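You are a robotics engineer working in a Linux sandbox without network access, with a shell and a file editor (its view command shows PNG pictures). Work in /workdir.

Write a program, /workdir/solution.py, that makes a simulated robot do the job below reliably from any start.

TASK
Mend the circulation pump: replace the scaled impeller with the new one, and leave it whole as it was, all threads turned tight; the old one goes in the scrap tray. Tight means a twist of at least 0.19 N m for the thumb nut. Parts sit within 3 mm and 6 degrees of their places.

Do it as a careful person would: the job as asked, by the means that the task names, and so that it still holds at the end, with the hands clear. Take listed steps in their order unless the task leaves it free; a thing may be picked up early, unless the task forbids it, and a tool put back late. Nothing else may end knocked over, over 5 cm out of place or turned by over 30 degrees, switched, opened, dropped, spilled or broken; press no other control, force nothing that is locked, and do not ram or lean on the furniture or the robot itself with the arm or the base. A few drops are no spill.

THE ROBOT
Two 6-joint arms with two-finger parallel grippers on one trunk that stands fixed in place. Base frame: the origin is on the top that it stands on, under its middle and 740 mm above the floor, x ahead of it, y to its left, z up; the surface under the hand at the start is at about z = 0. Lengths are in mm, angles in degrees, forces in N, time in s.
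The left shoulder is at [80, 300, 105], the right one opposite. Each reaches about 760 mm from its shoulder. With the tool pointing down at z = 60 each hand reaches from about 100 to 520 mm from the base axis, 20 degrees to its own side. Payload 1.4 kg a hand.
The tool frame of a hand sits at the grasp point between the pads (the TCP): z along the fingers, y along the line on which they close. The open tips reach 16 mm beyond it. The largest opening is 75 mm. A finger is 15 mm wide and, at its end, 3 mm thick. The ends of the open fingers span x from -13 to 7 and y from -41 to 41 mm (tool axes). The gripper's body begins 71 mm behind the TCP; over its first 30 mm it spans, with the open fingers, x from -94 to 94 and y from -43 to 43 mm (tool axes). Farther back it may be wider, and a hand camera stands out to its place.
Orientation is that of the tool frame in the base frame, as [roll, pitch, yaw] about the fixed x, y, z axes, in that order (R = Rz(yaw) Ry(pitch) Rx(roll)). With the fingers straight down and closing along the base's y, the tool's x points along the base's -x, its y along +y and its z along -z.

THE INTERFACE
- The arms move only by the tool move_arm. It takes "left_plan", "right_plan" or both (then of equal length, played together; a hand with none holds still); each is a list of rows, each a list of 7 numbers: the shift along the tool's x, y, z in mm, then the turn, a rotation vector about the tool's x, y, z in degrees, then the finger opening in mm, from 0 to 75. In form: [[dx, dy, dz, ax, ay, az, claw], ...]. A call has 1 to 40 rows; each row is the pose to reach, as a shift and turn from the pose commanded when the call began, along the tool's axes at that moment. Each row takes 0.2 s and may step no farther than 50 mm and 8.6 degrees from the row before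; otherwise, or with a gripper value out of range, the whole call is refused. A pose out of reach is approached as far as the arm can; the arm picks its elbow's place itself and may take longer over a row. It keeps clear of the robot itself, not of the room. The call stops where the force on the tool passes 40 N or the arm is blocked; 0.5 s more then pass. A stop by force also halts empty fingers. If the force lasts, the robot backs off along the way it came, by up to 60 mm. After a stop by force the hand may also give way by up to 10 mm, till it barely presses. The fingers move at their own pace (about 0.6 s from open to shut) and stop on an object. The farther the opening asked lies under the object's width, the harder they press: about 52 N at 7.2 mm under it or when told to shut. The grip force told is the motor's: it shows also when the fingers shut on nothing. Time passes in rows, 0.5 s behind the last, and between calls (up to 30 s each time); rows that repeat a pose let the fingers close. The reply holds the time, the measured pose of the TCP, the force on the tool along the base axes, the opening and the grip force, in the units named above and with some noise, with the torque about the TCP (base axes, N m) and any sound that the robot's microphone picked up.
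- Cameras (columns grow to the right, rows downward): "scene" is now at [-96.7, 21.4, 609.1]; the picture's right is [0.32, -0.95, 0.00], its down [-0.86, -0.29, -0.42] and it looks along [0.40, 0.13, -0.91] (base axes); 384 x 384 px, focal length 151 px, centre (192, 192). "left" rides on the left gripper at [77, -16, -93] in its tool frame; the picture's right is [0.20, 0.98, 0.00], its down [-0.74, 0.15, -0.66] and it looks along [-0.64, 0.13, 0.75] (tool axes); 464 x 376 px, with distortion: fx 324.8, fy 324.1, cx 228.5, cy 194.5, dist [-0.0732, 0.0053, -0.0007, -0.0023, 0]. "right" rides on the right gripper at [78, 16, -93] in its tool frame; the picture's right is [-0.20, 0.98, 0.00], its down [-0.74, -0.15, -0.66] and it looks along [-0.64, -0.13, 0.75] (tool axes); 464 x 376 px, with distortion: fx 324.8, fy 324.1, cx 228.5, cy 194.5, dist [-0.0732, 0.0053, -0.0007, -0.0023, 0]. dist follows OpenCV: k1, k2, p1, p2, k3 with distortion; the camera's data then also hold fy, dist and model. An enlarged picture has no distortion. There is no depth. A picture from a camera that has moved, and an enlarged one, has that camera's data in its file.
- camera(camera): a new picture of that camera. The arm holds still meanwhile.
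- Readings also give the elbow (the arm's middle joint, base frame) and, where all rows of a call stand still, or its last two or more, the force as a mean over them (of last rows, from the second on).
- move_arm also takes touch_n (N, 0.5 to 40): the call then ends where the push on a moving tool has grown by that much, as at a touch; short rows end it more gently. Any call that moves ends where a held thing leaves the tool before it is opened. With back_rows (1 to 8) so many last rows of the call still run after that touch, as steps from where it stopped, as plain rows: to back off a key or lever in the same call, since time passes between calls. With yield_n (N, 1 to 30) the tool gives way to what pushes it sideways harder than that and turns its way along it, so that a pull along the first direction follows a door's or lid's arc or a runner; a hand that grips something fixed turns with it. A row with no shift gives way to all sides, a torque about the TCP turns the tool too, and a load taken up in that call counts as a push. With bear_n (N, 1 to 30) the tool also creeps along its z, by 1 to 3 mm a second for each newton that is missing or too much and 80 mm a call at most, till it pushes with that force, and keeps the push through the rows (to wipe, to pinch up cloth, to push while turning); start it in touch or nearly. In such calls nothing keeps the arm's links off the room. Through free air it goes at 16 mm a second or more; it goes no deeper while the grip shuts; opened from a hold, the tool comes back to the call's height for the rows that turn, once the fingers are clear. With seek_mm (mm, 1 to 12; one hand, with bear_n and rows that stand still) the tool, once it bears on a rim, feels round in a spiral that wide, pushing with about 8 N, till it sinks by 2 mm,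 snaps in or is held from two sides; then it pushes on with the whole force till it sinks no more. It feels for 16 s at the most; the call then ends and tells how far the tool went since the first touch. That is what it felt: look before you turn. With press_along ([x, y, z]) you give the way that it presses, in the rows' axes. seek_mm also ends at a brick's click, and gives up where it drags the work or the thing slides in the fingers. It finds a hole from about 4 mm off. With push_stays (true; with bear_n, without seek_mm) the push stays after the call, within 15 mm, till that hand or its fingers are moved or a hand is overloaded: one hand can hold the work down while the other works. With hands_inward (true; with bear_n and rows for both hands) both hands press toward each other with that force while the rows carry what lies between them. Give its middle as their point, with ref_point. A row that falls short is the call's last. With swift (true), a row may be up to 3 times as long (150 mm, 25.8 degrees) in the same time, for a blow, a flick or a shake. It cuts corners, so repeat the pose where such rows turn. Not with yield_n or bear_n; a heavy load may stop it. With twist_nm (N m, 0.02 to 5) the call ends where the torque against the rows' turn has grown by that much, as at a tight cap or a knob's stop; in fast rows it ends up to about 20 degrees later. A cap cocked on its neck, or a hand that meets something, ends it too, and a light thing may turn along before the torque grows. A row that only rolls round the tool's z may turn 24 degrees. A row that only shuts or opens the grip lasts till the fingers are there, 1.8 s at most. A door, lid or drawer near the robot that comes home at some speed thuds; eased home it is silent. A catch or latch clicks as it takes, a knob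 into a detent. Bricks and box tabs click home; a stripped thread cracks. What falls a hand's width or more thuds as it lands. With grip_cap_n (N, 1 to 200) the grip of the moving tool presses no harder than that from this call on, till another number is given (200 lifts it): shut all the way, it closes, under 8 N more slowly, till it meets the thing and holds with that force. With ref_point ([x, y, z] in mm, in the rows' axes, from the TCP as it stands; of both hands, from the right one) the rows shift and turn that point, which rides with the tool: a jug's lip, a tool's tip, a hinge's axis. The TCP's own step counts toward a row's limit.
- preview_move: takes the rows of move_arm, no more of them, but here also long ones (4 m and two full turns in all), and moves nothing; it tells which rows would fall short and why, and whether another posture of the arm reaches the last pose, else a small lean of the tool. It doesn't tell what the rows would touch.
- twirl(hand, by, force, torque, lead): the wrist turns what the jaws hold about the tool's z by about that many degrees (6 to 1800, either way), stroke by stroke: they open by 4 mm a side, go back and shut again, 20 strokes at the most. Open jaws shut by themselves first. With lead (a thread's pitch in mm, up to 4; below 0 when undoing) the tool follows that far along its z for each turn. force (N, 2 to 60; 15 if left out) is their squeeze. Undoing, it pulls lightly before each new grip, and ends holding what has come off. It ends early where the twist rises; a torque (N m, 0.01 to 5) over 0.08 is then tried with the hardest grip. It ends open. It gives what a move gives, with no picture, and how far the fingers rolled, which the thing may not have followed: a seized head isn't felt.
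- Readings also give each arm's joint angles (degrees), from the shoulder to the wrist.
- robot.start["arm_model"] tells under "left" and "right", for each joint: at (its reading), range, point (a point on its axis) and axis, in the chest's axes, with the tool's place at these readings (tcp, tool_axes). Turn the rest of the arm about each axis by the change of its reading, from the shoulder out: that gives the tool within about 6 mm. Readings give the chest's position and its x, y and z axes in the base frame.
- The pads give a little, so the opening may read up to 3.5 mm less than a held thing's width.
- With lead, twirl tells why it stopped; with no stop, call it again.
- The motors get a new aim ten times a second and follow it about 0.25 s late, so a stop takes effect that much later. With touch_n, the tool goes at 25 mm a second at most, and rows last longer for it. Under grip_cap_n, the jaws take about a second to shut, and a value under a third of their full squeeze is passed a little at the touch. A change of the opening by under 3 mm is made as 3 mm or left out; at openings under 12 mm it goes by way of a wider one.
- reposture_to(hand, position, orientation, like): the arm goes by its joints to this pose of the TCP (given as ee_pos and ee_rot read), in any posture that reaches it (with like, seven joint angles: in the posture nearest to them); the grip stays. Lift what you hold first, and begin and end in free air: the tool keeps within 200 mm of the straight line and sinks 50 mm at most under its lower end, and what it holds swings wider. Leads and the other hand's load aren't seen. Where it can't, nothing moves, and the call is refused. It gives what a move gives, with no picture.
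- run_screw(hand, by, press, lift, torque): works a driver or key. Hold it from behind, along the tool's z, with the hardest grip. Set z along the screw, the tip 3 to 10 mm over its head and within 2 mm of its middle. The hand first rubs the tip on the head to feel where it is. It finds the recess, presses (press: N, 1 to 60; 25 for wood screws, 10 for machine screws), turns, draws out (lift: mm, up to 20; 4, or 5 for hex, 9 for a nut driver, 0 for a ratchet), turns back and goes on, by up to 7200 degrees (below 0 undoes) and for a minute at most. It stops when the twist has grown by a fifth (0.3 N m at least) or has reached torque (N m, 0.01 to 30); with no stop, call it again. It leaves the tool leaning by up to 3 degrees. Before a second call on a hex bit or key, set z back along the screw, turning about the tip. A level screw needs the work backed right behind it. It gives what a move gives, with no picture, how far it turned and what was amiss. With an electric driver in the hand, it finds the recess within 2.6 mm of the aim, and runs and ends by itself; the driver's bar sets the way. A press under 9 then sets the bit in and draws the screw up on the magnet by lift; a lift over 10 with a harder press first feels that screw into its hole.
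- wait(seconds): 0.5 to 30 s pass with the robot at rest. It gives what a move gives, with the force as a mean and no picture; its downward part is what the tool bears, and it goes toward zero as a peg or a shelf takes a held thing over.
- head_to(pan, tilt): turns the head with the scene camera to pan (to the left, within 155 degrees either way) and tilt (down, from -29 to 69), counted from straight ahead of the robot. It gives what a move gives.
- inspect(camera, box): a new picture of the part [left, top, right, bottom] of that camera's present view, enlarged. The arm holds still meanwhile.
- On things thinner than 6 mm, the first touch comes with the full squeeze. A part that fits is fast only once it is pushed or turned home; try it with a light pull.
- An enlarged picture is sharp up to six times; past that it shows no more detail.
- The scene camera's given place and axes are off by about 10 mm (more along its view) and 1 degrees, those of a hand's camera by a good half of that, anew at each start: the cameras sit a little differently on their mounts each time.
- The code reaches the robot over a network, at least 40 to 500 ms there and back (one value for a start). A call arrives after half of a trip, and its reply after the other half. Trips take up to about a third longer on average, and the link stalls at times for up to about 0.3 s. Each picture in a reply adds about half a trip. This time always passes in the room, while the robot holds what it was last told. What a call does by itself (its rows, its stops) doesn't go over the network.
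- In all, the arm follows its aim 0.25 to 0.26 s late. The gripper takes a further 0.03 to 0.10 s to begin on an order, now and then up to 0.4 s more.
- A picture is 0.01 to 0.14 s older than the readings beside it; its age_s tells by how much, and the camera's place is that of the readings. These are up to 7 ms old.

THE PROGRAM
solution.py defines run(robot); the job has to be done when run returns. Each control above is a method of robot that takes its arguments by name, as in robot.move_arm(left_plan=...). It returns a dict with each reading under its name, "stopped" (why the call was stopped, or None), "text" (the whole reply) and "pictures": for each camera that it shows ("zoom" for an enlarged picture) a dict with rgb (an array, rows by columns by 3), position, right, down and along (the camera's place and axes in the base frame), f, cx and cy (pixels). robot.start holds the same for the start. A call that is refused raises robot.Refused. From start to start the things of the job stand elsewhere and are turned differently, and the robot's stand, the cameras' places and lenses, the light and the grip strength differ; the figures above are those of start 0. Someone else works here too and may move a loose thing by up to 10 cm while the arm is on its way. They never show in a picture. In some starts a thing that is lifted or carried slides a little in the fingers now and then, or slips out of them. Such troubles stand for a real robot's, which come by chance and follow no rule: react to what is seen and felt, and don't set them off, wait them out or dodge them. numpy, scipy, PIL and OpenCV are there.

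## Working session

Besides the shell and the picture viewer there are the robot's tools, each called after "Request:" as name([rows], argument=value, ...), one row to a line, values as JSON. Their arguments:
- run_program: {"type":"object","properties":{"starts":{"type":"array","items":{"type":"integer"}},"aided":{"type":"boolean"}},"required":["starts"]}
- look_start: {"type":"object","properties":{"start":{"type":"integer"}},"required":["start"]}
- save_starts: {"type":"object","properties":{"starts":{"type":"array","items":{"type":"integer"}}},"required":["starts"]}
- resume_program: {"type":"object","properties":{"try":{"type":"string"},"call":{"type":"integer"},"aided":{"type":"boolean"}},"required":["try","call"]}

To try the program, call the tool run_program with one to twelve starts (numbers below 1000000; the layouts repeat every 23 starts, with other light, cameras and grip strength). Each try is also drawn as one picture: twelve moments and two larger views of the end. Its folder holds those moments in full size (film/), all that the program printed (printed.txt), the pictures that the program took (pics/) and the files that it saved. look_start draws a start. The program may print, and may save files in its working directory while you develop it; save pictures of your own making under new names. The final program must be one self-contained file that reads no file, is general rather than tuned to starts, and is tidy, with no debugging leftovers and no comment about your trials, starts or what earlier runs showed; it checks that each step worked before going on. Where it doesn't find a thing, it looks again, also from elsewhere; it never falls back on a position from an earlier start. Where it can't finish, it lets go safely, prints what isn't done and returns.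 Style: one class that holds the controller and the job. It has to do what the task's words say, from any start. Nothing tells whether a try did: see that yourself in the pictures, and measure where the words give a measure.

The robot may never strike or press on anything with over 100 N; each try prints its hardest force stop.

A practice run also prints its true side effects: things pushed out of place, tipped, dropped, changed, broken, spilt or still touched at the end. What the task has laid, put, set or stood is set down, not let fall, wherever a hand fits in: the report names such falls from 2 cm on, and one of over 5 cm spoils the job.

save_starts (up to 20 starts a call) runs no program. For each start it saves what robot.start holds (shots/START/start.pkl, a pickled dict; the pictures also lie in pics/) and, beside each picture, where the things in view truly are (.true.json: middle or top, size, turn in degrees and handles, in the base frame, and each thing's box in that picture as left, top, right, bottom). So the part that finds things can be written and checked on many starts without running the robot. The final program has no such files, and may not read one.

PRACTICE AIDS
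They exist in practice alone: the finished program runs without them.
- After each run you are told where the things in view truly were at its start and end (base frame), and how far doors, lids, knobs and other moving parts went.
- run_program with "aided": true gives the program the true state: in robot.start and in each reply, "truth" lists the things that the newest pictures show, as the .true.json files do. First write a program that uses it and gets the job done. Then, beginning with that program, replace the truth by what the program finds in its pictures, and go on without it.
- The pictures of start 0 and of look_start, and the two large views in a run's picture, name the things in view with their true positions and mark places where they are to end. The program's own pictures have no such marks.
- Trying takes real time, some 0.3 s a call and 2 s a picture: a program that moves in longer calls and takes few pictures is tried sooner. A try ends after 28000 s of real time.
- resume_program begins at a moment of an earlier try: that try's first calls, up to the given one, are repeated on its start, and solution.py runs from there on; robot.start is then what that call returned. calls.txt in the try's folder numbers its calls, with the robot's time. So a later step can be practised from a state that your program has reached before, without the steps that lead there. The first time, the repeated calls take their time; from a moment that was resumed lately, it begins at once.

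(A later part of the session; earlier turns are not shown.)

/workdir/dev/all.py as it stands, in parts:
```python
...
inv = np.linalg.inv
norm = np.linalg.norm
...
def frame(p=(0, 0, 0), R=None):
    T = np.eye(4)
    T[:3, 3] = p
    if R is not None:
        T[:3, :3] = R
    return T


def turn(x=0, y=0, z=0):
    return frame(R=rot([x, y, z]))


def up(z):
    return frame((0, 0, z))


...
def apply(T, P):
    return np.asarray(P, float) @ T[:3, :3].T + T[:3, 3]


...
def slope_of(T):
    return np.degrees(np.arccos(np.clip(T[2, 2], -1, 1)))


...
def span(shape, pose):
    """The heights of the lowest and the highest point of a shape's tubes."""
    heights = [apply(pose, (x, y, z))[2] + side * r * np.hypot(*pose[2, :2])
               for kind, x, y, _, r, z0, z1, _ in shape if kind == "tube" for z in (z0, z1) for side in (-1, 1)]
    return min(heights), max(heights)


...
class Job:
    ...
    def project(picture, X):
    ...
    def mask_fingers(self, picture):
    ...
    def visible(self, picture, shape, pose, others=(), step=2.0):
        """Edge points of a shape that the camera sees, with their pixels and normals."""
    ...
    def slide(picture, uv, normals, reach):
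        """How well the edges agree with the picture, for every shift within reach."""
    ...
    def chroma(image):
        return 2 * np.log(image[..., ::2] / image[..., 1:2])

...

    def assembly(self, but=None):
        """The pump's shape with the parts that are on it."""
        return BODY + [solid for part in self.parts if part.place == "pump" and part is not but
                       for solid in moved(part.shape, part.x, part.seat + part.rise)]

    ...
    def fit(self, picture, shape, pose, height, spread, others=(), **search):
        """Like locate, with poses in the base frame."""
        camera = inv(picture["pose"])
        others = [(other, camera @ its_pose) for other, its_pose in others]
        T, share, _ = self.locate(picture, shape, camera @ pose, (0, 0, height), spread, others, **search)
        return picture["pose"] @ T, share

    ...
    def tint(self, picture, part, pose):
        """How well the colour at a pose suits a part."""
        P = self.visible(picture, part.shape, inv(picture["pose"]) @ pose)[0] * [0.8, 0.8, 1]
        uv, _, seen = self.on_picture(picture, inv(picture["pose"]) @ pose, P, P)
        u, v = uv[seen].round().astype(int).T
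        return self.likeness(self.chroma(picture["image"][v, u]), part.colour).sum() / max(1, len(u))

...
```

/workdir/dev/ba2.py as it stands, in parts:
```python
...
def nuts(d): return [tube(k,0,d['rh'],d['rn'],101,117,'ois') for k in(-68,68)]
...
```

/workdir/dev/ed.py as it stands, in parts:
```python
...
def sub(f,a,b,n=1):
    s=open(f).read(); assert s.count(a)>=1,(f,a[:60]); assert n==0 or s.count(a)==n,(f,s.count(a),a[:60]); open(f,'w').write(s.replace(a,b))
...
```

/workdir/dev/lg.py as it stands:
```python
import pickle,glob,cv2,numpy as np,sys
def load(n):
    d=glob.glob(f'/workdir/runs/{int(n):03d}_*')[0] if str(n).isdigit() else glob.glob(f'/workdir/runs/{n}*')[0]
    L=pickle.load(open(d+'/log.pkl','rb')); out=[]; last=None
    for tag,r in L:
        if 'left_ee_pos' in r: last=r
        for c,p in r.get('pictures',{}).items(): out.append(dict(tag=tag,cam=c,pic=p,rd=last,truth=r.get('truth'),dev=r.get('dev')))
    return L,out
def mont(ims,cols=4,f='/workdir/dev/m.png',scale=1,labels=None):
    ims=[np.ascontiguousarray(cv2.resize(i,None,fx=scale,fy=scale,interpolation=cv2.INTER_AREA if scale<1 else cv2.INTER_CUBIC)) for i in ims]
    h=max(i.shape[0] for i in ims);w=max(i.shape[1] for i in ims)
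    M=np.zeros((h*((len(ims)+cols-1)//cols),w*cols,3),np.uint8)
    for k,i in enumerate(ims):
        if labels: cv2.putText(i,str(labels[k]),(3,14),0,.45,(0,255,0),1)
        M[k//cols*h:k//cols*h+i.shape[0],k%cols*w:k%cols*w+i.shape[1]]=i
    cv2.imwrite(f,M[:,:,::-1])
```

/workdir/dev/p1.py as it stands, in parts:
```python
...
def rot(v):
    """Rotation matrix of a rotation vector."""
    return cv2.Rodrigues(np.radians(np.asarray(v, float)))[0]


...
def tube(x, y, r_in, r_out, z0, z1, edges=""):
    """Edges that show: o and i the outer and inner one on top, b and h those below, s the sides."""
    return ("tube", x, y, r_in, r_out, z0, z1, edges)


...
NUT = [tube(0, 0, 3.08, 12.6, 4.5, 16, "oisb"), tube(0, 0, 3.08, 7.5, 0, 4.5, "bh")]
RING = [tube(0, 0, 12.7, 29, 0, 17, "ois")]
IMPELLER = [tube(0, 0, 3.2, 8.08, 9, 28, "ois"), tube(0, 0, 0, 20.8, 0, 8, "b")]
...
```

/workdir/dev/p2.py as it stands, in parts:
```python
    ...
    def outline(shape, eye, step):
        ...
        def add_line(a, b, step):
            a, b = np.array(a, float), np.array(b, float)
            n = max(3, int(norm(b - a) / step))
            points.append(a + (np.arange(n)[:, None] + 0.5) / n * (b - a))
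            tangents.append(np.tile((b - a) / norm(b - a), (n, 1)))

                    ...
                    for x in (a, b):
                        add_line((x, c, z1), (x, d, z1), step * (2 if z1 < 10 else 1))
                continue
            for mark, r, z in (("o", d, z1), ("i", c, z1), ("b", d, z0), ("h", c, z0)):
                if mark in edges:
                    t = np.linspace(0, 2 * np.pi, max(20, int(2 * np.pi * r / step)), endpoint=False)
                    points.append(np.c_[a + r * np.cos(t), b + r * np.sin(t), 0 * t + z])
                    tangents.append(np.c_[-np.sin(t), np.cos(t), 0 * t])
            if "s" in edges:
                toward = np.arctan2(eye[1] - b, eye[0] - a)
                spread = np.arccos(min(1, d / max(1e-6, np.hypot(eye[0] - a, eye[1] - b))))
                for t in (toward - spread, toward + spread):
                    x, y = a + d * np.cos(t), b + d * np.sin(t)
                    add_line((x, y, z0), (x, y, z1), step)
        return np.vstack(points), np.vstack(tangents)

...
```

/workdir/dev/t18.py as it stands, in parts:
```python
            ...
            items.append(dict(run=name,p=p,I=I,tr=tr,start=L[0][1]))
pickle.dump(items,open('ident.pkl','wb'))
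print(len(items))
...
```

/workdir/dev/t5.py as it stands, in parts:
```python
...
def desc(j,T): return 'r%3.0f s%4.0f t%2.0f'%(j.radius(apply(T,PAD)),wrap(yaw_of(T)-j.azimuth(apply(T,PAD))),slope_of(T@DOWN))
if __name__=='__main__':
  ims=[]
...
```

View /workdir/dev/m.png

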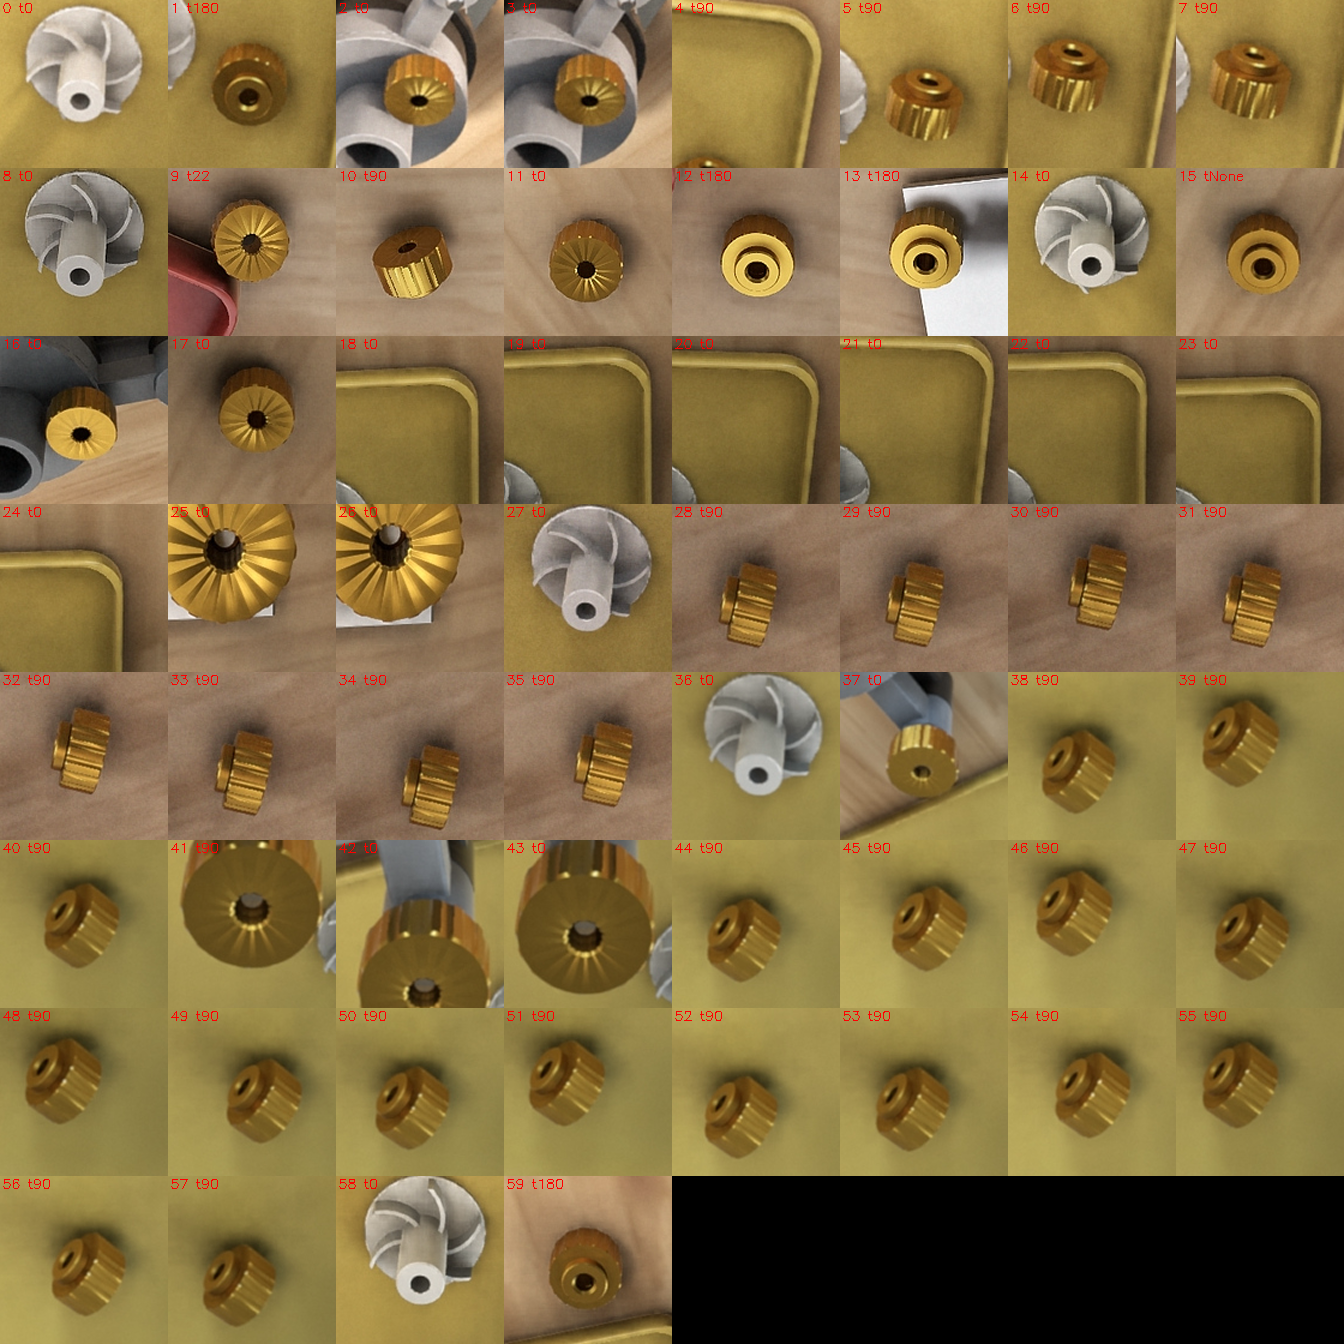

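```bash
cd /workdir/dev; cat > t19.py <<'EOF'
from sv import *
import time
items=pickle.load(open('ident.pkl','rb'))
def setup(it):
    class R: start=it['start']
    j=Job(R); p=it['p']; d=p['dev']; j.mount=d['mount']; j.pump=d['pump']
    j.state=dict(p['rd'],left_gripper_width=d['width']); j.tool=lambda: d['tool']
    pic=j.mask_fingers(dict(p['pic'],pose=d['pose']))
    part=j.new if 'imp' in it['I']['name'] else j.nuts[0]
    return j,pic,part
if __name__=='__main__':
  out={}
  for k in map(int,sys.argv[1].split(',')):
    it=items[k]; j,pic,part=setup(it); I=it['I']
    others=I['loose']+[(I['assembly'],j.pump)]
    middle=apply(I['before'],(0,0,part.height/2)); floor=I['before'][2,3]; eye=pic['pose'][:3,3]
    res=[]; t=time.time()
    for slope,heading in [(0,0),(180,0),*product((20,43,90,123),range(0,360,30))]:
        pose=frame(middle)@turn(z=heading)@turn(y=slope)@turn(z=-heading)@up(-part.height/2)
        ray=(middle-eye)/(middle-eye)[2]
        pose=frame(ray*(floor-span(part.shape,pose)[0]))@pose
        sway=4 if slope%180 else .8
        T,share=j.fit(pic,part.shape,pose,part.height/2,(6,6,6,sway,sway,3),others,reach=26,keep=1)
        cam=inv(pic['pose'])
        P,uv,n=j.visible(pic,part.shape,cam@T,[(s,cam@q) for s,q in others],1.0)
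        ag=float(j.slide(pic,uv,n,0)[0,0])
        res.append((slope,heading,T,share,ag,span(part.shape,T)[0]-floor,j.tint(pic,part,T)))
    out[k]=res
    t_=min(it['tr'],key=lambda t:norm(np.array(t['centre'])-middle)) if it['tr'] else dict(tilt=180,centre=middle)
    f=lambda r:'%d:%.2f/%.2f/z%+.0f'%(slope_of(r[2]),r[3],r[4],r[5])
    print(k,'true',t_['tilt'],'d%.0f'%norm(np.array(t_['centre'])-middle),'|',f(res[0]),f(res[1]),'|',' '.join(f(r) for r in sorted(res[2:],key=lambda r:-r[4]-r[3])[:4]),'%.1fs'%(time.time()-t),flush=True)
  pickle.dump(out,open('id_%s.pkl'%sys.argv[2],'wb'))
EOF
export OMP_NUM_THREADS=1; python t19.py 0,1,2,4,5,6,7,8,9,10,11,12,13,14,15,16,17,18,19,20 a > a.txt & python t19.py 21,22,25,27,28,29,30,32,35,36,37,38,39,41,44,47,52,58,59 b > b.txt; wait; cat a.txt b.txt
```

```text
0 true 0 d10 | 0:0.92/0.84/z+3 179:0.48/0.45/z-9 | 124:0.82/0.78/z-14 5:0.74/0.69/z+2 7:0.56/0.61/z+1 9:0.60/0.56/z+2 0.8s
1 true 180 d9 | 0:0.72/0.66/z+3 179:0.70/0.58/z+7 | 8:0.62/0.64/z+6 9:0.61/0.62/z+5 8:0.59/0.64/z+5 9:0.60/0.62/z+4 0.9s
2 true 0 d4 | 0:0.74/0.76/z-0 178:0.67/0.63/z+5 | 2:0.81/0.78/z+0 2:0.77/0.76/z-0 2:0.77/0.72/z-1 3:0.74/0.72/z-1 0.9s
4 true 90 d34 | 0:0.22/0.28/z-2 179:0.23/0.24/z-5 | 18:0.39/0.46/z+1 20:0.32/0.36/z-3 17:0.29/0.35/z-7 39:0.31/0.32/z+1 0.9s
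5 true 90 d7 | 0:0.47/0.29/z-5 179:0.43/0.28/z+2 | 90:0.54/0.44/z-2 18:0.62/0.37/z+8 89:0.55/0.37/z+3 47:0.52/0.31/z+0 0.9s
6 true 90 d18 | 0:0.47/0.27/z-9 179:0.54/0.20/z-5 | 92:0.58/0.40/z-1 89:0.56/0.42/z+3 45:0.55/0.35/z-1 42:0.60/0.27/z-6 0.9s
7 true 90 d15 | 0:0.39/0.28/z+4 179:0.46/0.23/z+2 | 88:0.63/0.35/z-4 23:0.57/0.33/z-6 23:0.53/0.32/z-4 44:0.55/0.30/z-9 0.9s
8 true 0 d4 | 0:0.93/0.88/z-3 179:0.28/0.27/z-12 | 2:0.77/0.81/z-0 5:0.60/0.73/z+0 12:0.59/0.60/z-7 122:0.58/0.61/z-5 0.8s
9 true 22 d8 | 0:0.50/0.57/z+3 178:0.43/0.27/z-1 | 22:0.83/0.82/z+1 21:0.82/0.81/z+2 27:0.78/0.85/z-2 33:0.80/0.83/z-1 0.9s
10 true 90 d7 | 0:0.38/0.46/z+2 179:0.43/0.48/z+8 | 90:0.87/0.74/z+2 88:0.66/0.54/z+4 39:0.65/0.51/z-5 39:0.64/0.52/z-4 0.9s
11 true 0 d3 | 0:0.77/0.67/z+3 179:0.50/0.27/z+6 | 4:0.80/0.68/z+1 3:0.79/0.68/z+1 3:0.78/0.69/z+1 4:0.77/0.66/z+2 0.9s
12 true 180 d2 | 0:0.81/0.82/z-2 179:0.73/0.82/z-2 | 27:0.64/0.73/z+0 13:0.58/0.72/z+2 14:0.56/0.74/z+2 16:0.54/0.71/z-1 0.9s
13 true 180 d3 | 0:0.70/0.73/z-1 179:0.69/0.70/z+4 | 13:0.58/0.61/z-3 13:0.50/0.69/z-7 17:0.57/0.57/z+1 17:0.54/0.60/z-0 0.9s
14 true 0 d3 | 0:0.87/0.90/z-0 179:0.89/0.87/z-24 | 133:0.94/0.87/z-21 4:0.78/0.77/z-1 130:0.68/0.77/z-12 17:0.67/0.64/z-13 0.8s
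15 true 180 d0 | 0:0.72/0.76/z-1 179:0.70/0.78/z-2 | 28:0.71/0.69/z-1 8:0.67/0.72/z+2 11:0.64/0.72/z+1 8:0.62/0.72/z+2 0.9s
16 true 0 d2 | 0:0.93/0.85/z+1 179:0.63/0.62/z+5 | 0:0.94/0.85/z+1 1:0.94/0.85/z+1 1:0.93/0.85/z+1 1:0.93/0.84/z+1 0.9s
17 true 0 d10 | 0:0.80/0.75/z+3 179:0.47/0.36/z-2 | 2:0.80/0.75/z+4 4:0.70/0.74/z+3 2:0.66/0.70/z-2 3:0.57/0.73/z+1 0.9s
18 true 0 d145 | 0:0.30/0.33/z-1 179:0.31/0.28/z+5 | 118:0.59/0.47/z-2 88:0.57/0.45/z+5 12:0.36/0.36/z+0 13:0.34/0.37/z+0 0.9s
19 true 0 d149 | 0:0.28/0.26/z-4 179:0.24/0.25/z-3 | 88:0.59/0.46/z+1 118:0.58/0.47/z-5 20:0.33/0.33/z-3 16:0.26/0.33/z-1 0.9s
20 true 0 d149 | 0:0.27/0.29/z-0 179:0.27/0.25/z-1 | 115:0.59/0.48/z-6 21:0.31/0.38/z-2 21:0.26/0.38/z-4 17:0.27/0.34/z-6 0.9s
21 true 0 d153 | 0:0.19/0.23/z-7 179:0.16/0.20/z-6 | 84:0.57/0.44/z+5 25:0.31/0.37/z-4 19:0.28/0.30/z-7 44:0.26/0.31/z-4 0.9s
22 true 0 d149 | 0:0.32/0.33/z-8 179:0.26/0.25/z-0 | 117:0.55/0.48/z-4 87:0.53/0.46/z-1 12:0.37/0.37/z-2 17:0.31/0.35/z-3 0.9s
25 true 0 d111 | 0:0.39/0.25/z-13 179:0.29/0.24/z-0 | 21:0.49/0.29/z-7 88:0.57/0.20/z-2 89:0.54/0.22/z-3 19:0.49/0.22/z+1 0.9s
27 true 0 d4 | 0:0.92/0.89/z-1 179:0.32/0.27/z-8 | 4:0.72/0.72/z+2 4:0.68/0.73/z+2 122:0.68/0.63/z-4 122:0.54/0.58/z-2 0.8s
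28 true 90 d7 | 0:0.49/0.27/z-4 179:0.47/0.27/z+2 | 44:0.51/0.29/z+4 46:0.50/0.30/z-4 22:0.52/0.26/z-7 93:0.53/0.22/z-2 0.9s
29 true 90 d7 | 0:0.43/0.30/z+5 179:0.42/0.29/z-2 | 87:0.54/0.34/z+1 40:0.53/0.33/z-2 42:0.54/0.31/z-4 22:0.57/0.27/z-4 0.9s
30 true 90 d11 | 0:0.38/0.27/z-5 179:0.39/0.26/z-9 | 87:0.53/0.41/z+1 18:0.51/0.33/z-4 46:0.51/0.32/z-6 20:0.50/0.28/z-8 0.9s
32 true 90 d13 | 0:0.43/0.26/z-2 179:0.46/0.29/z-16 | 86:0.60/0.35/z+1 42:0.52/0.34/z-11 20:0.54/0.30/z-8 123:0.47/0.36/z-7 0.9s
35 true 90 d9 | 0:0.51/0.29/z-8 179:0.42/0.25/z-5 | 22:0.60/0.29/z-6 92:0.66/0.22/z-0 21:0.54/0.31/z-5 43:0.53/0.32/z-5 0.9s
36 true 0 d5 | 0:0.91/0.89/z-1 179:0.20/0.23/z-4 | 4:0.75/0.77/z+0 4:0.59/0.68/z-0 5:0.58/0.66/z+1 122:0.52/0.65/z-6 0.8s
37 true 0 d1 | 0:0.66/0.54/z-1 178:0.57/0.46/z+5 | 7:0.74/0.69/z-3 7:0.64/0.75/z-3 6:0.62/0.57/z-1 45:0.56/0.52/z+3 0.9s
38 true 90 d11 | 0:0.43/0.36/z+3 179:0.35/0.35/z+7 | 90:0.59/0.51/z+3 88:0.55/0.52/z+12 46:0.49/0.47/z+8 46:0.46/0.43/z+3 0.9s
39 true 90 d23 | 0:0.40/0.31/z-6 179:0.29/0.33/z+1 | 91:0.58/0.50/z+2 91:0.50/0.49/z+7 45:0.48/0.46/z+0 43:0.44/0.33/z-8 0.9s
41 true 90 d117 | 0:0.22/0.18/z-3 179:0.21/0.15/z-3 | 42:0.41/0.28/z-2 44:0.40/0.29/z-11 44:0.40/0.28/z-5 46:0.37/0.29/z-6 0.9s
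44 true 90 d9 | 0:0.42/0.34/z+2 179:0.31/0.36/z+6 | 90:0.59/0.51/z+3 87:0.56/0.52/z+10 39:0.46/0.41/z+9 41:0.44/0.43/z+3 0.9s
47 true 90 d10 | 0:0.47/0.36/z+2 179:0.37/0.34/z+6 | 90:0.57/0.52/z+3 90:0.54/0.54/z+9 26:0.49/0.42/z+3 45:0.44/0.45/z+1 0.9s
52 true 90 d8 | 0:0.43/0.32/z+2 179:0.32/0.30/z+6 | 90:0.58/0.54/z+3 87:0.58/0.50/z+10 46:0.43/0.46/z+5 39:0.42/0.41/z+9 0.9s
58 true 0 d6 | 0:0.90/0.89/z-2 179:0.28/0.20/z-9 | 2:0.82/0.82/z+1 3:0.65/0.75/z+1 6:0.60/0.64/z-0 6:0.60/0.62/z+1 0.8s
59 true 180 d2 | 0:0.66/0.63/z-3 178:0.72/0.56/z+0 | 9:0.71/0.64/z-1 10:0.69/0.63/z-1 8:0.66/0.63/z-2 7:0.64/0.63/z-3 0.9s
```

```bash
cd /workdir/dev; cat > t20.py <<'EOF'
from t19 import *
res={**pickle.load(open('id_a.pkl','rb')),**pickle.load(open('id_b.pkl','rb'))}
tiles=[]
for k,s in [(1,180),(12,180),(13,180),(59,180),(5,90),(6,90),(10,90),(28,90),(30,90),(38,90),(47,90),(11,0)]:
    it=items[k]; j,pic,part=setup(it)
    r=max([r for r in res[k] if r[0]==s],key=lambda r:r[3]+r[4])
    T=inv(pic['pose'])@r[2]
    P,uv,n=j.visible(pic,part.shape,T,[],1.0)
    c=j.project(pic,apply(T,(0,0,8))).astype(int); Z=4
    im=cv2.copyMakeBorder(pic['rgb'],42,42,42,42,0)[c[1]:c[1]+84,c[0]:c[0]+84]
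    im=cv2.resize(im,None,fx=Z,fy=Z,interpolation=cv2.INTER_CUBIC)
    for u in (uv-c+42+.5)*Z: cv2.circle(im,tuple(map(int,u)),1,(0,0,255),-1)
    cv2.putText(im,str(k),(2,12),0,.45,(255,0,0),1); tiles.append(im)
cv2.imwrite('m.png',np.vstack([np.hstack(tiles[i:i+4]) for i in range(0,len(tiles),4)])[...,::-1])
EOF
OMP_NUM_THREADS=1 python t20.py
```

```text
(no output)
```

View /workdir/dev/m.png

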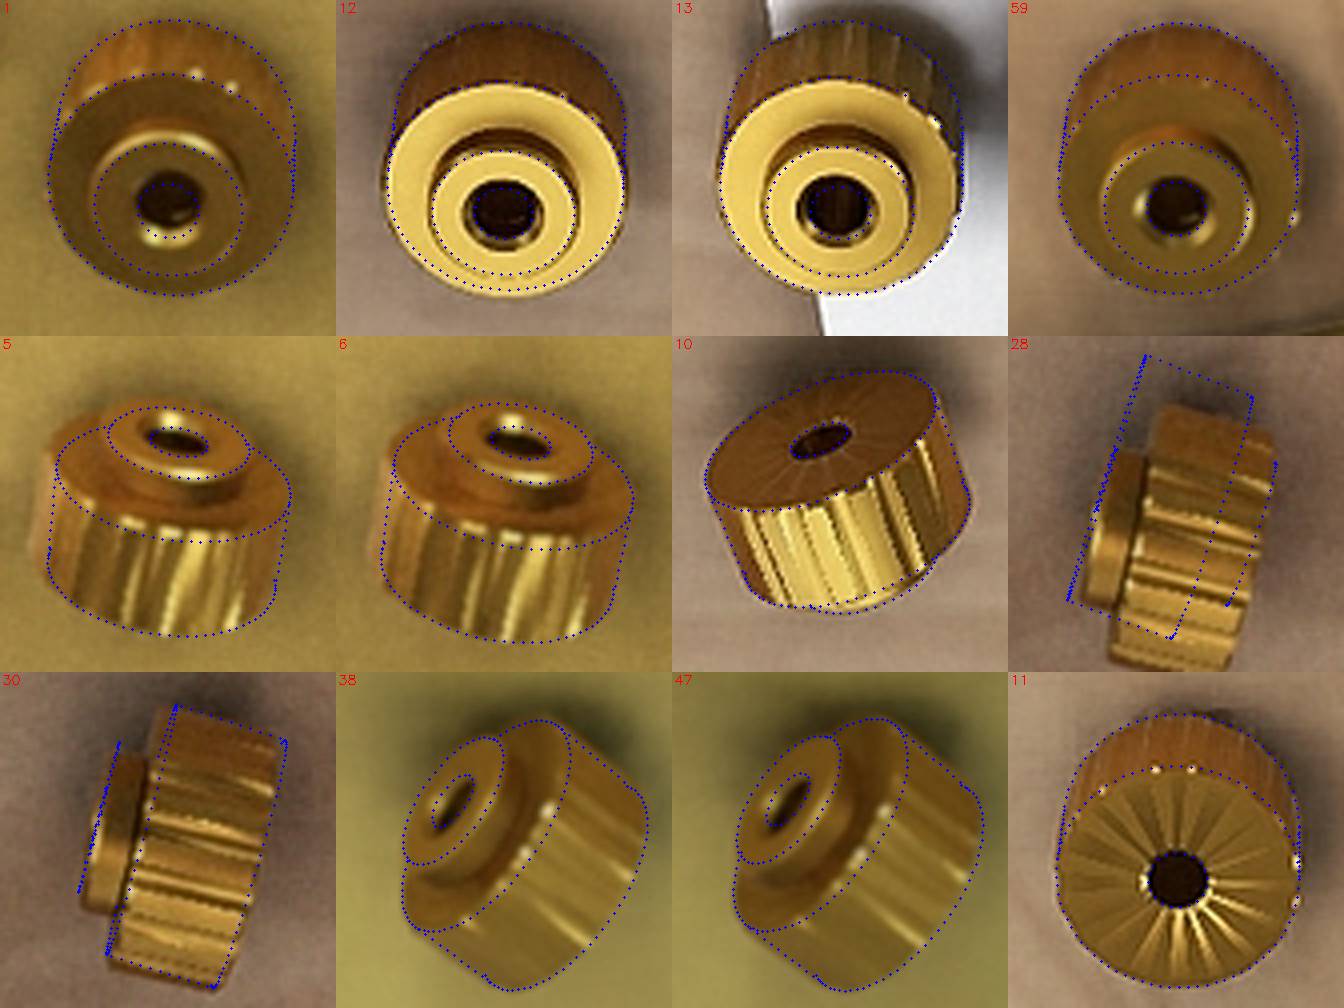

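```bash
cd /workdir/dev; cat ed.py; python - <<'EOF'
from ed import *
sub('p2.py','''            if "s" in edges:
                toward''','''            for t in np.arange(0, 360, 18) if "k" in edges else ():
                hub, rim = (np.array([a, b, z1]) + r * rot([0, 0, t])[:, 0] for r in (c + 1, d))
                add_line(hub, rim, step)
                add_line(rim, rim + (0, 0, z0 - z1), step)
            if "s" in edges:
                toward''')
sub('p1.py','''b and h those below, s the sides."""''','''b and h those below, s the sides, k knurls."""''')
sub('p1.py','''RING = [tube''','''KNURLED_NUT = [tube(0, 0, 3.08, 12.8, 4.5, 16, "oisbk"), tube(0, 0, 3.3, 7.5, 0, 4.5, "bhos")]
RING = [tube''')
EOF
cat > t19.py <<'EOF'
from sv import *
import time
items=pickle.load(open('ident.pkl','rb'))
def setup(it):
    class R: start=it['start']
    j=Job(R); p=it['p']; d=p['dev']; j.mount=d['mount']; j.pump=d['pump']
    j.state=dict(p['rd'],left_gripper_width=d['width']); j.tool=lambda: d['tool']
    pic=j.mask_fingers(dict(p['pic'],pose=d['pose']))
    part=j.new if 'imp' in it['I']['name'] else j.nuts[0]
    return j,pic,part
if __name__=='__main__':
  out={}
  for k in map(int,sys.argv[1].split(',')):
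    it=items[k]; j,pic,part=setup(it); I=it['I']
    look=KNURLED_NUT if part.shape is NUT else part.shape
    others=I['loose']+[(I['assembly'],j.pump)]
    middle=apply(I['before'],(0,0,part.height/2)); floor=I['before'][2,3]; eye=pic['pose'][:3,3]
    res=[]; t=time.time()
    for slope,heading in [(0,0),(180,0),*product((20,43,90,123),range(0,360,20))]:
        pose=frame(middle)@turn(z=heading)@turn(y=slope)@turn(z=-heading)@up(-part.height/2)
        ray=(middle-eye)/(middle-eye)[2]
        pose=frame(ray*(floor-span(part.shape,pose)[0]))@pose
        sway=2 if slope%180 else .8
        T,share=j.fit(pic,look,pose,part.height/2,(2,2,2,sway,sway,3),others,reach=36,keep=1)
        cam=inv(pic['pose'])
        P,uv,n=j.visible(pic,look,cam@T,[(s,cam@q) for s,q in others],1.0)
        ag=float(j.slide(pic,uv,n,0)[0,0])
        res.append((slope,heading,T,share,ag,span(part.shape,T)[0]-floor,j.tint(pic,part,T)))
    out[k]=res
    t_=min(it['tr'],key=lambda t:norm(np.array(t['centre'])-middle)) if it['tr'] else dict(tilt=180,centre=middle)
    f=lambda r:'%d:%.2f/%.2f/z%+.0f'%(slope_of(r[2]),r[3],r[4],r[5])
    print(k,'true',t_['tilt'],'d%.0f'%norm(np.array(t_['centre'])-middle),'|',f(res[0]),f(res[1]),'|',' '.join(f(r) for r in sorted(res[2:],key=lambda r:-r[4])[:4]),'%.1fs'%(time.time()-t),flush=True)
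  pickle.dump(out,open('id_%s.pkl'%sys.argv[2],'wb'))
EOF
export OMP_NUM_THREADS=1; python t19.py 0,1,2,4,5,6,7,8,9,10,11,12,13,14,15,16,17,18,19,20 a > a.txt & python t19.py 21,22,25,27,28,29,30,32,35,36,37,38,39,41,44,47,52,58,59 b > b.txt; wait; cat a.txt b.txt
```

```text
import re
def sub(f,a,b,n=1):
    s=open(f).read(); assert s.count(a)>=1,(f,a[:60]); assert n==0 or s.count(a)==n,(f,s.count(a),a[:60]); open(f,'w').write(s.replace(a,b))
def method(f,name,new):
    s=open(f).read(); m=re.search(r'(    @staticmethod\n)?    def %s\(.*?(?=^    def |^    @static|^    # ----|^def |\Z)'%name,s,re.S|re.M); assert m,(f,name)
    open(f,'w').write(s[:m.start()]+(new.strip('\n')+'\n\n' if new else '')+s[m.end():])
0 true 0 d10 | 0:0.85/0.83/z+2 179:0.72/0.69/z-9 | 124:0.65/0.68/z-0 121:0.63/0.62/z-2 17:0.43/0.58/z+1 18:0.49/0.58/z+2 1.2s
1 true 180 d9 | 1:0.48/0.14/z+0 179:0.58/0.40/z+4 | 93:0.40/0.26/z+0 89:0.39/0.23/z-2 123:0.33/0.23/z+1 121:0.26/0.23/z-0 2.9s
2 true 0 d4 | 0:0.55/0.37/z-1 178:0.62/0.44/z+3 | 126:0.58/0.44/z+0 124:0.52/0.39/z+1 124:0.51/0.38/z+1 84:0.40/0.37/z-1 2.8s
4 true 90 d34 | 0:0.14/0.11/z-1 179:0.18/0.17/z-1 | 18:0.37/0.27/z-2 93:0.43/0.24/z-3 123:0.22/0.22/z-2 89:0.27/0.21/z-2 2.9s
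5 true 90 d7 | 0:0.38/0.13/z+0 179:0.37/0.18/z+3 | 90:0.62/0.35/z+4 122:0.41/0.30/z+1 120:0.39/0.29/z+5 88:0.43/0.25/z+6 2.9s
6 true 90 d18 | 0:0.33/0.09/z-1 178:0.46/0.19/z+2 | 90:0.47/0.35/z+1 120:0.39/0.30/z-3 91:0.41/0.26/z+3 120:0.35/0.25/z+4 3.0s
7 true 90 d15 | 0:0.22/0.18/z+4 179:0.46/0.19/z+3 | 87:0.48/0.28/z-2 121:0.40/0.26/z-2 87:0.46/0.23/z-0 121:0.43/0.21/z-4 3.0s
8 true 0 d4 | 1:0.93/0.89/z-2 179:0.28/0.30/z-7 | 120:0.55/0.59/z-1 17:0.41/0.52/z+1 121:0.51/0.50/z-1 18:0.44/0.49/z+1 1.2s
9 true 22 d8 | 1:0.49/0.34/z-4 179:0.40/0.22/z-8 | 27:0.63/0.43/z-5 21:0.62/0.42/z-2 35:0.67/0.42/z-5 22:0.64/0.41/z-2 2.9s
10 true 90 d7 | 0:0.37/0.20/z+0 179:0.41/0.34/z+3 | 90:0.55/0.47/z+2 124:0.42/0.41/z+1 89:0.62/0.40/z+2 90:0.41/0.40/z+1 3.0s
11 true 0 d3 | 0:0.69/0.38/z+1 179:0.45/0.17/z+2 | 12:0.48/0.36/z+1 11:0.53/0.34/z+1 15:0.55/0.34/z+0 118:0.46/0.34/z+2 3.0s
12 true 180 d2 | 0:0.25/0.15/z+4 179:0.64/0.56/z-1 | 93:0.43/0.34/z-3 89:0.44/0.33/z+0 92:0.43/0.31/z-1 92:0.46/0.30/z-1 3.1s
13 true 180 d3 | 0:0.42/0.10/z-7 179:0.65/0.58/z-1 | 90:0.44/0.31/z-3 93:0.53/0.30/z-2 87:0.40/0.27/z-1 90:0.49/0.27/z-2 3.1s
14 true 0 d3 | 0:0.87/0.90/z-0 179:0.49/0.58/z-7 | 125:0.54/0.76/z-2 125:0.42/0.62/z+0 19:0.50/0.61/z-2 19:0.53/0.59/z-2 1.3s
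15 true 180 d0 | 0:0.21/0.14/z+4 179:0.61/0.55/z-2 | 90:0.44/0.29/z-2 89:0.53/0.29/z-0 89:0.40/0.28/z-1 90:0.46/0.27/z+0 3.2s
16 true 0 d2 | 0:0.58/0.30/z-0 179:0.51/0.40/z+3 | 89:0.53/0.42/z+6 126:0.43/0.38/z+3 127:0.46/0.34/z+1 90:0.44/0.33/z+1 3.3s
17 true 0 d10 | 0:0.59/0.35/z-0 179:0.36/0.20/z-2 | 91:0.41/0.28/z-2 17:0.49/0.27/z-4 17:0.52/0.27/z-2 16:0.43/0.26/z-2 3.3s
18 true 0 d145 | 0:0.14/0.14/z+1 179:0.19/0.15/z+1 | 88:0.57/0.42/z+1 123:0.26/0.26/z-1 92:0.33/0.20/z-1 123:0.26/0.19/z-1 3.3s
19 true 0 d149 | 0:0.15/0.13/z-1 179:0.22/0.15/z-2 | 88:0.60/0.43/z-2 122:0.23/0.25/z-4 124:0.23/0.19/z-3 89:0.19/0.19/z-5 3.1s
20 true 0 d149 | 0:0.17/0.11/z+1 179:0.20/0.16/z-1 | 90:0.53/0.26/z-2 124:0.26/0.24/z-2 125:0.24/0.20/z-3 123:0.21/0.19/z-5 2.9s
21 true 0 d153 | 0:0.16/0.10/z-5 179:0.20/0.18/z-4 | 124:0.26/0.25/z-6 94:0.26/0.24/z-7 90:0.15/0.18/z-5 123:0.21/0.18/z-5 2.8s
22 true 0 d149 | 0:0.16/0.12/z+0 179:0.22/0.15/z-1 | 87:0.54/0.43/z-1 88:0.25/0.22/z-2 122:0.22/0.22/z-3 124:0.24/0.19/z-3 2.8s
25 true 0 d111 | 0:0.30/0.12/z+1 179:0.27/0.14/z-4 | 89:0.46/0.32/z-4 18:0.33/0.28/z-4 90:0.39/0.28/z+1 90:0.36/0.26/z+1 2.8s
27 true 0 d4 | 0:0.92/0.89/z-1 179:0.38/0.55/z-9 | 121:0.54/0.61/z-0 121:0.51/0.58/z-2 12:0.48/0.58/z-1 16:0.44/0.56/z-4 1.2s
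28 true 90 d7 | 0:0.46/0.08/z-0 179:0.36/0.17/z+3 | 92:0.57/0.34/z-0 90:0.45/0.28/z-2 87:0.50/0.28/z-1 92:0.37/0.25/z-3 2.8s
29 true 90 d7 | 0:0.39/0.09/z+1 179:0.34/0.19/z+1 | 88:0.56/0.43/z-1 92:0.70/0.42/z+1 93:0.61/0.37/z-1 91:0.49/0.35/z+1 3.0s
30 true 90 d11 | 0:0.36/0.09/z-2 178:0.37/0.21/z+1 | 89:0.59/0.46/z-1 92:0.70/0.42/z-1 85:0.62/0.41/z-1 92:0.53/0.33/z-1 3.0s
32 true 90 d13 | 0:0.36/0.08/z-2 179:0.41/0.22/z-2 | 92:0.74/0.44/z-3 92:0.55/0.34/z-3 87:0.52/0.29/z-3 86:0.49/0.27/z-3 2.9s
35 true 90 d9 | 0:0.32/0.13/z-0 179:0.40/0.20/z-2 | 88:0.55/0.40/z+0 92:0.72/0.39/z-4 92:0.68/0.34/z-2 89:0.47/0.27/z-2 3.0s
36 true 0 d5 | 0:0.92/0.89/z-1 179:0.25/0.34/z-7 | 122:0.51/0.59/z-2 122:0.45/0.59/z-1 18:0.47/0.56/z+0 18:0.43/0.55/z-1 1.3s
37 true 0 d1 | 0:0.56/0.32/z-1 179:0.38/0.20/z+3 | 49:0.64/0.40/z+9 45:0.41/0.29/z+5 123:0.46/0.29/z+2 125:0.38/0.28/z+1 3.0s
38 true 90 d11 | 0:0.32/0.20/z+1 179:0.32/0.23/z+5 | 89:0.53/0.43/z+3 131:0.47/0.35/z-1 121:0.35/0.34/z+3 86:0.43/0.34/z+5 3.2s
39 true 90 d23 | 0:0.30/0.15/z-11 179:0.30/0.24/z-1 | 90:0.51/0.41/z+0 90:0.38/0.35/z-4 130:0.47/0.33/z-8 47:0.37/0.29/z+2 3.1s
41 true 90 d117 | 0:0.19/0.13/z-3 179:0.23/0.14/z-4 | 88:0.39/0.40/z+0 91:0.43/0.36/z-5 49:0.26/0.33/z+4 51:0.26/0.31/z+2 3.1s
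44 true 90 d9 | 0:0.26/0.16/z+1 179:0.32/0.25/z+4 | 89:0.56/0.41/z+3 120:0.36/0.35/z+5 85:0.47/0.34/z+5 88:0.39/0.32/z+4 3.2s
47 true 90 d10 | 0:0.28/0.20/z+2 179:0.33/0.23/z+4 | 89:0.54/0.43/z+3 120:0.40/0.35/z+4 89:0.36/0.32/z+1 86:0.38/0.32/z+3 3.1s
52 true 90 d8 | 0:0.30/0.19/z+4 179:0.28/0.25/z+7 | 89:0.48/0.44/z+5 120:0.40/0.35/z+6 129:0.40/0.33/z+1 85:0.46/0.32/z+6 3.0s
58 true 0 d6 | 0:0.90/0.89/z-1 179:0.35/0.54/z-9 | 120:0.48/0.61/z-1 121:0.54/0.59/z-2 123:0.40/0.57/z-0 20:0.47/0.55/z-5 1.3s
59 true 180 d2 | 0:0.41/0.18/z+0 178:0.56/0.40/z-0 | 93:0.34/0.32/z-1 92:0.37/0.31/z+1 90:0.36/0.30/z-0 120:0.41/0.29/z+0 3.1s
```

```bash
cd /workdir/dev; cat > t21.py <<'EOF'
from t19 import *
res={**pickle.load(open('id_a.pkl','rb')),**pickle.load(open('id_b.pkl','rb'))}
for k in sorted(res):
    it=items[k]; j,pic,part=setup(it); I=it['I']
    if part.shape is not NUT: continue
    cam=inv(pic['pose']); others=[(s,cam@q) for s,q in I['loose']+[(I['assembly'],j.pump)]]
    rows=[]
    for r in res[k]:
        P,uv,n=j.visible(pic,NUT,cam@r[2],others,1.0)
        rows.append((float(j.slide(pic,uv,n,0)[0,0])+r[4]+.05*(r[0]==0),r))
    rows.sort(key=lambda x:-x[0]); s,r=rows[0]
    s2,r2=next(x for x in rows if np.degrees(np.arccos(np.clip(x[1][2][:3,2]@r[2][:3,2],-1,1)))>30)
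    P,uv,n=j.visible(pic,KNURLED_NUT,cam@r[2],others,1.0)
    u,v=uv.round().astype(int).T; c=j.chroma(pic['image'][v,u])
    middle=apply(I['before'],(0,0,8))
    t_=min(it['tr'],key=lambda t:norm(np.array(t['centre'])-middle)) if it['tr'] else dict(tilt=180,centre=middle)
    print(k,'true',t_['tilt'],'d%.0f'%norm(np.array(t_['centre'])-middle),'| %d %.2f | %d %.2f'%(slope_of(r[2]),s,slope_of(r2[2]),s2),'tint %.2f'%r[6],'med',np.median(c,0),'q80 r',np.percentile(c[:,0],80).round(2),'sd',c.std(0))
EOF
OMP_NUM_THREADS=1 python t21.py
```

```text
1 true 180 d9 | 179 0.97 | 1 0.86 tint 0.53 med [ 0.31 -0.84] q80 r 0.38 sd [0.07 0.12]
2 true 0 d4 | 0 1.18 | 178 1.08 tint 0.64 med [ 0.26 -0.66] q80 r 0.32 sd [0.08 0.25]
4 true 90 d34 | 18 0.72 | 93 0.49 tint 0.96 med [ 0.16 -0.64] q80 r 0.19 sd [0.02 0.03]
5 true 90 d7 | 90 0.68 | 88 0.61 tint 0.36 med [ 0.31 -0.8 ] q80 r 0.38 sd [0.09 0.14]
6 true 90 d18 | 90 0.68 | 91 0.67 tint 0.38 med [ 0.32 -0.83] q80 r 0.4 sd [0.1  0.15]
7 true 90 d15 | 87 0.60 | 121 0.51 tint 0.44 med [ 0.32 -0.86] q80 r 0.4 sd [0.09 0.14]
9 true 22 d8 | 27 1.23 | 35 0.88 tint 0.61 med [ 0.28 -0.72] q80 r 0.34 sd [0.07 0.21]
10 true 90 d7 | 89 1.11 | 90 0.99 tint 0.41 med [ 0.35 -0.69] q80 r 0.45 sd [0.12 0.21]
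11 true 0 d3 | 0 1.09 | 124 0.81 tint 0.50 med [ 0.3  -0.67] q80 r 0.37 sd [0.08 0.22]
12 true 180 d2 | 179 1.38 | 42 0.83 tint 0.70 med [ 0.32 -0.7 ] q80 r 0.45 sd [0.12 0.22]
13 true 180 d3 | 179 1.30 | 92 0.65 tint 0.78 med [ 0.23 -0.66] q80 r 0.35 sd [0.11 0.24]
15 true 180 d0 | 179 1.32 | 26 0.86 tint 0.60 med [ 0.32 -0.74] q80 r 0.41 sd [0.08 0.21]
16 true 0 d2 | 0 1.20 | 179 1.00 tint 0.67 med [ 0.22 -0.73] q80 r 0.31 sd [0.08 0.22]
17 true 0 d10 | 0 1.14 | 38 0.78 tint 0.50 med [ 0.3  -0.79] q80 r 0.4 sd [0.08 0.17]
18 true 0 d145 | 88 0.85 | 123 0.51 tint 0.86 med [ 0.18 -0.57] q80 r 0.2 sd [0.02 0.09]
19 true 0 d149 | 88 0.88 | 122 0.50 tint 0.85 med [ 0.18 -0.57] q80 r 0.19 sd [0.02 0.09]
20 true 0 d149 | 124 0.50 | 90 0.50 tint 0.98 med [ 0.18 -0.67] q80 r 0.19 sd [0.02 0.06]
21 true 0 d153 | 124 0.51 | 94 0.45 tint 0.98 med [ 0.18 -0.67] q80 r 0.19 sd [0.02 0.06]
22 true 0 d149 | 87 0.87 | 23 0.42 tint 0.89 med [ 0.19 -0.59] q80 r 0.2 sd [0.02 0.08]
25 true 0 d111 | 89 0.60 | 18 0.58 tint 0.62 med [ 0.25 -0.54] q80 r 0.29 sd [0.05 0.25]
28 true 90 d7 | 92 0.57 | 87 0.54 tint 0.49 med [ 0.26 -0.55] q80 r 0.34 sd [0.08 0.27]
29 true 90 d7 | 88 0.87 | 92 0.75 tint 0.63 med [ 0.31 -0.65] q80 r 0.36 sd [0.06 0.2 ]
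30 true 90 d11 | 89 0.94 | 92 0.76 tint 0.63 med [ 0.31 -0.63] q80 r 0.38 sd [0.07 0.21]
32 true 90 d13 | 92 0.76 | 122 0.52 tint 0.56 med [ 0.29 -0.7 ] q80 r 0.35 sd [0.06 0.26]
35 true 90 d9 | 88 0.86 | 92 0.71 tint 0.58 med [ 0.3  -0.63] q80 r 0.37 sd [0.07 0.21]
37 true 0 d1 | 49 0.82 | 44 0.81 tint 0.80 med [ 0.17 -0.63] q80 r 0.22 sd [0.03 0.16]
38 true 90 d11 | 89 0.93 | 87 0.69 tint 0.54 med [ 0.23 -0.81] q80 r 0.31 sd [0.08 0.15]
39 true 90 d23 | 90 0.89 | 89 0.69 tint 0.51 med [ 0.25 -0.82] q80 r 0.32 sd [0.07 0.14]
41 true 90 d117 | 88 0.77 | 91 0.71 tint 0.70 med [ 0.21 -0.75] q80 r 0.23 sd [0.07 0.21]
44 true 90 d9 | 89 0.92 | 90 0.80 tint 0.53 med [ 0.23 -0.8 ] q80 r 0.31 sd [0.08 0.15]
47 true 90 d10 | 89 0.92 | 88 0.74 tint 0.52 med [ 0.23 -0.8 ] q80 r 0.31 sd [0.08 0.15]
52 true 90 d8 | 89 0.96 | 120 0.72 tint 0.56 med [ 0.23 -0.8 ] q80 r 0.3 sd [0.08 0.16]
59 true 180 d2 | 178 0.97 | 0 0.85 tint 0.56 med [ 0.3  -0.64] q80 r 0.41 sd [0.08 0.19]
```

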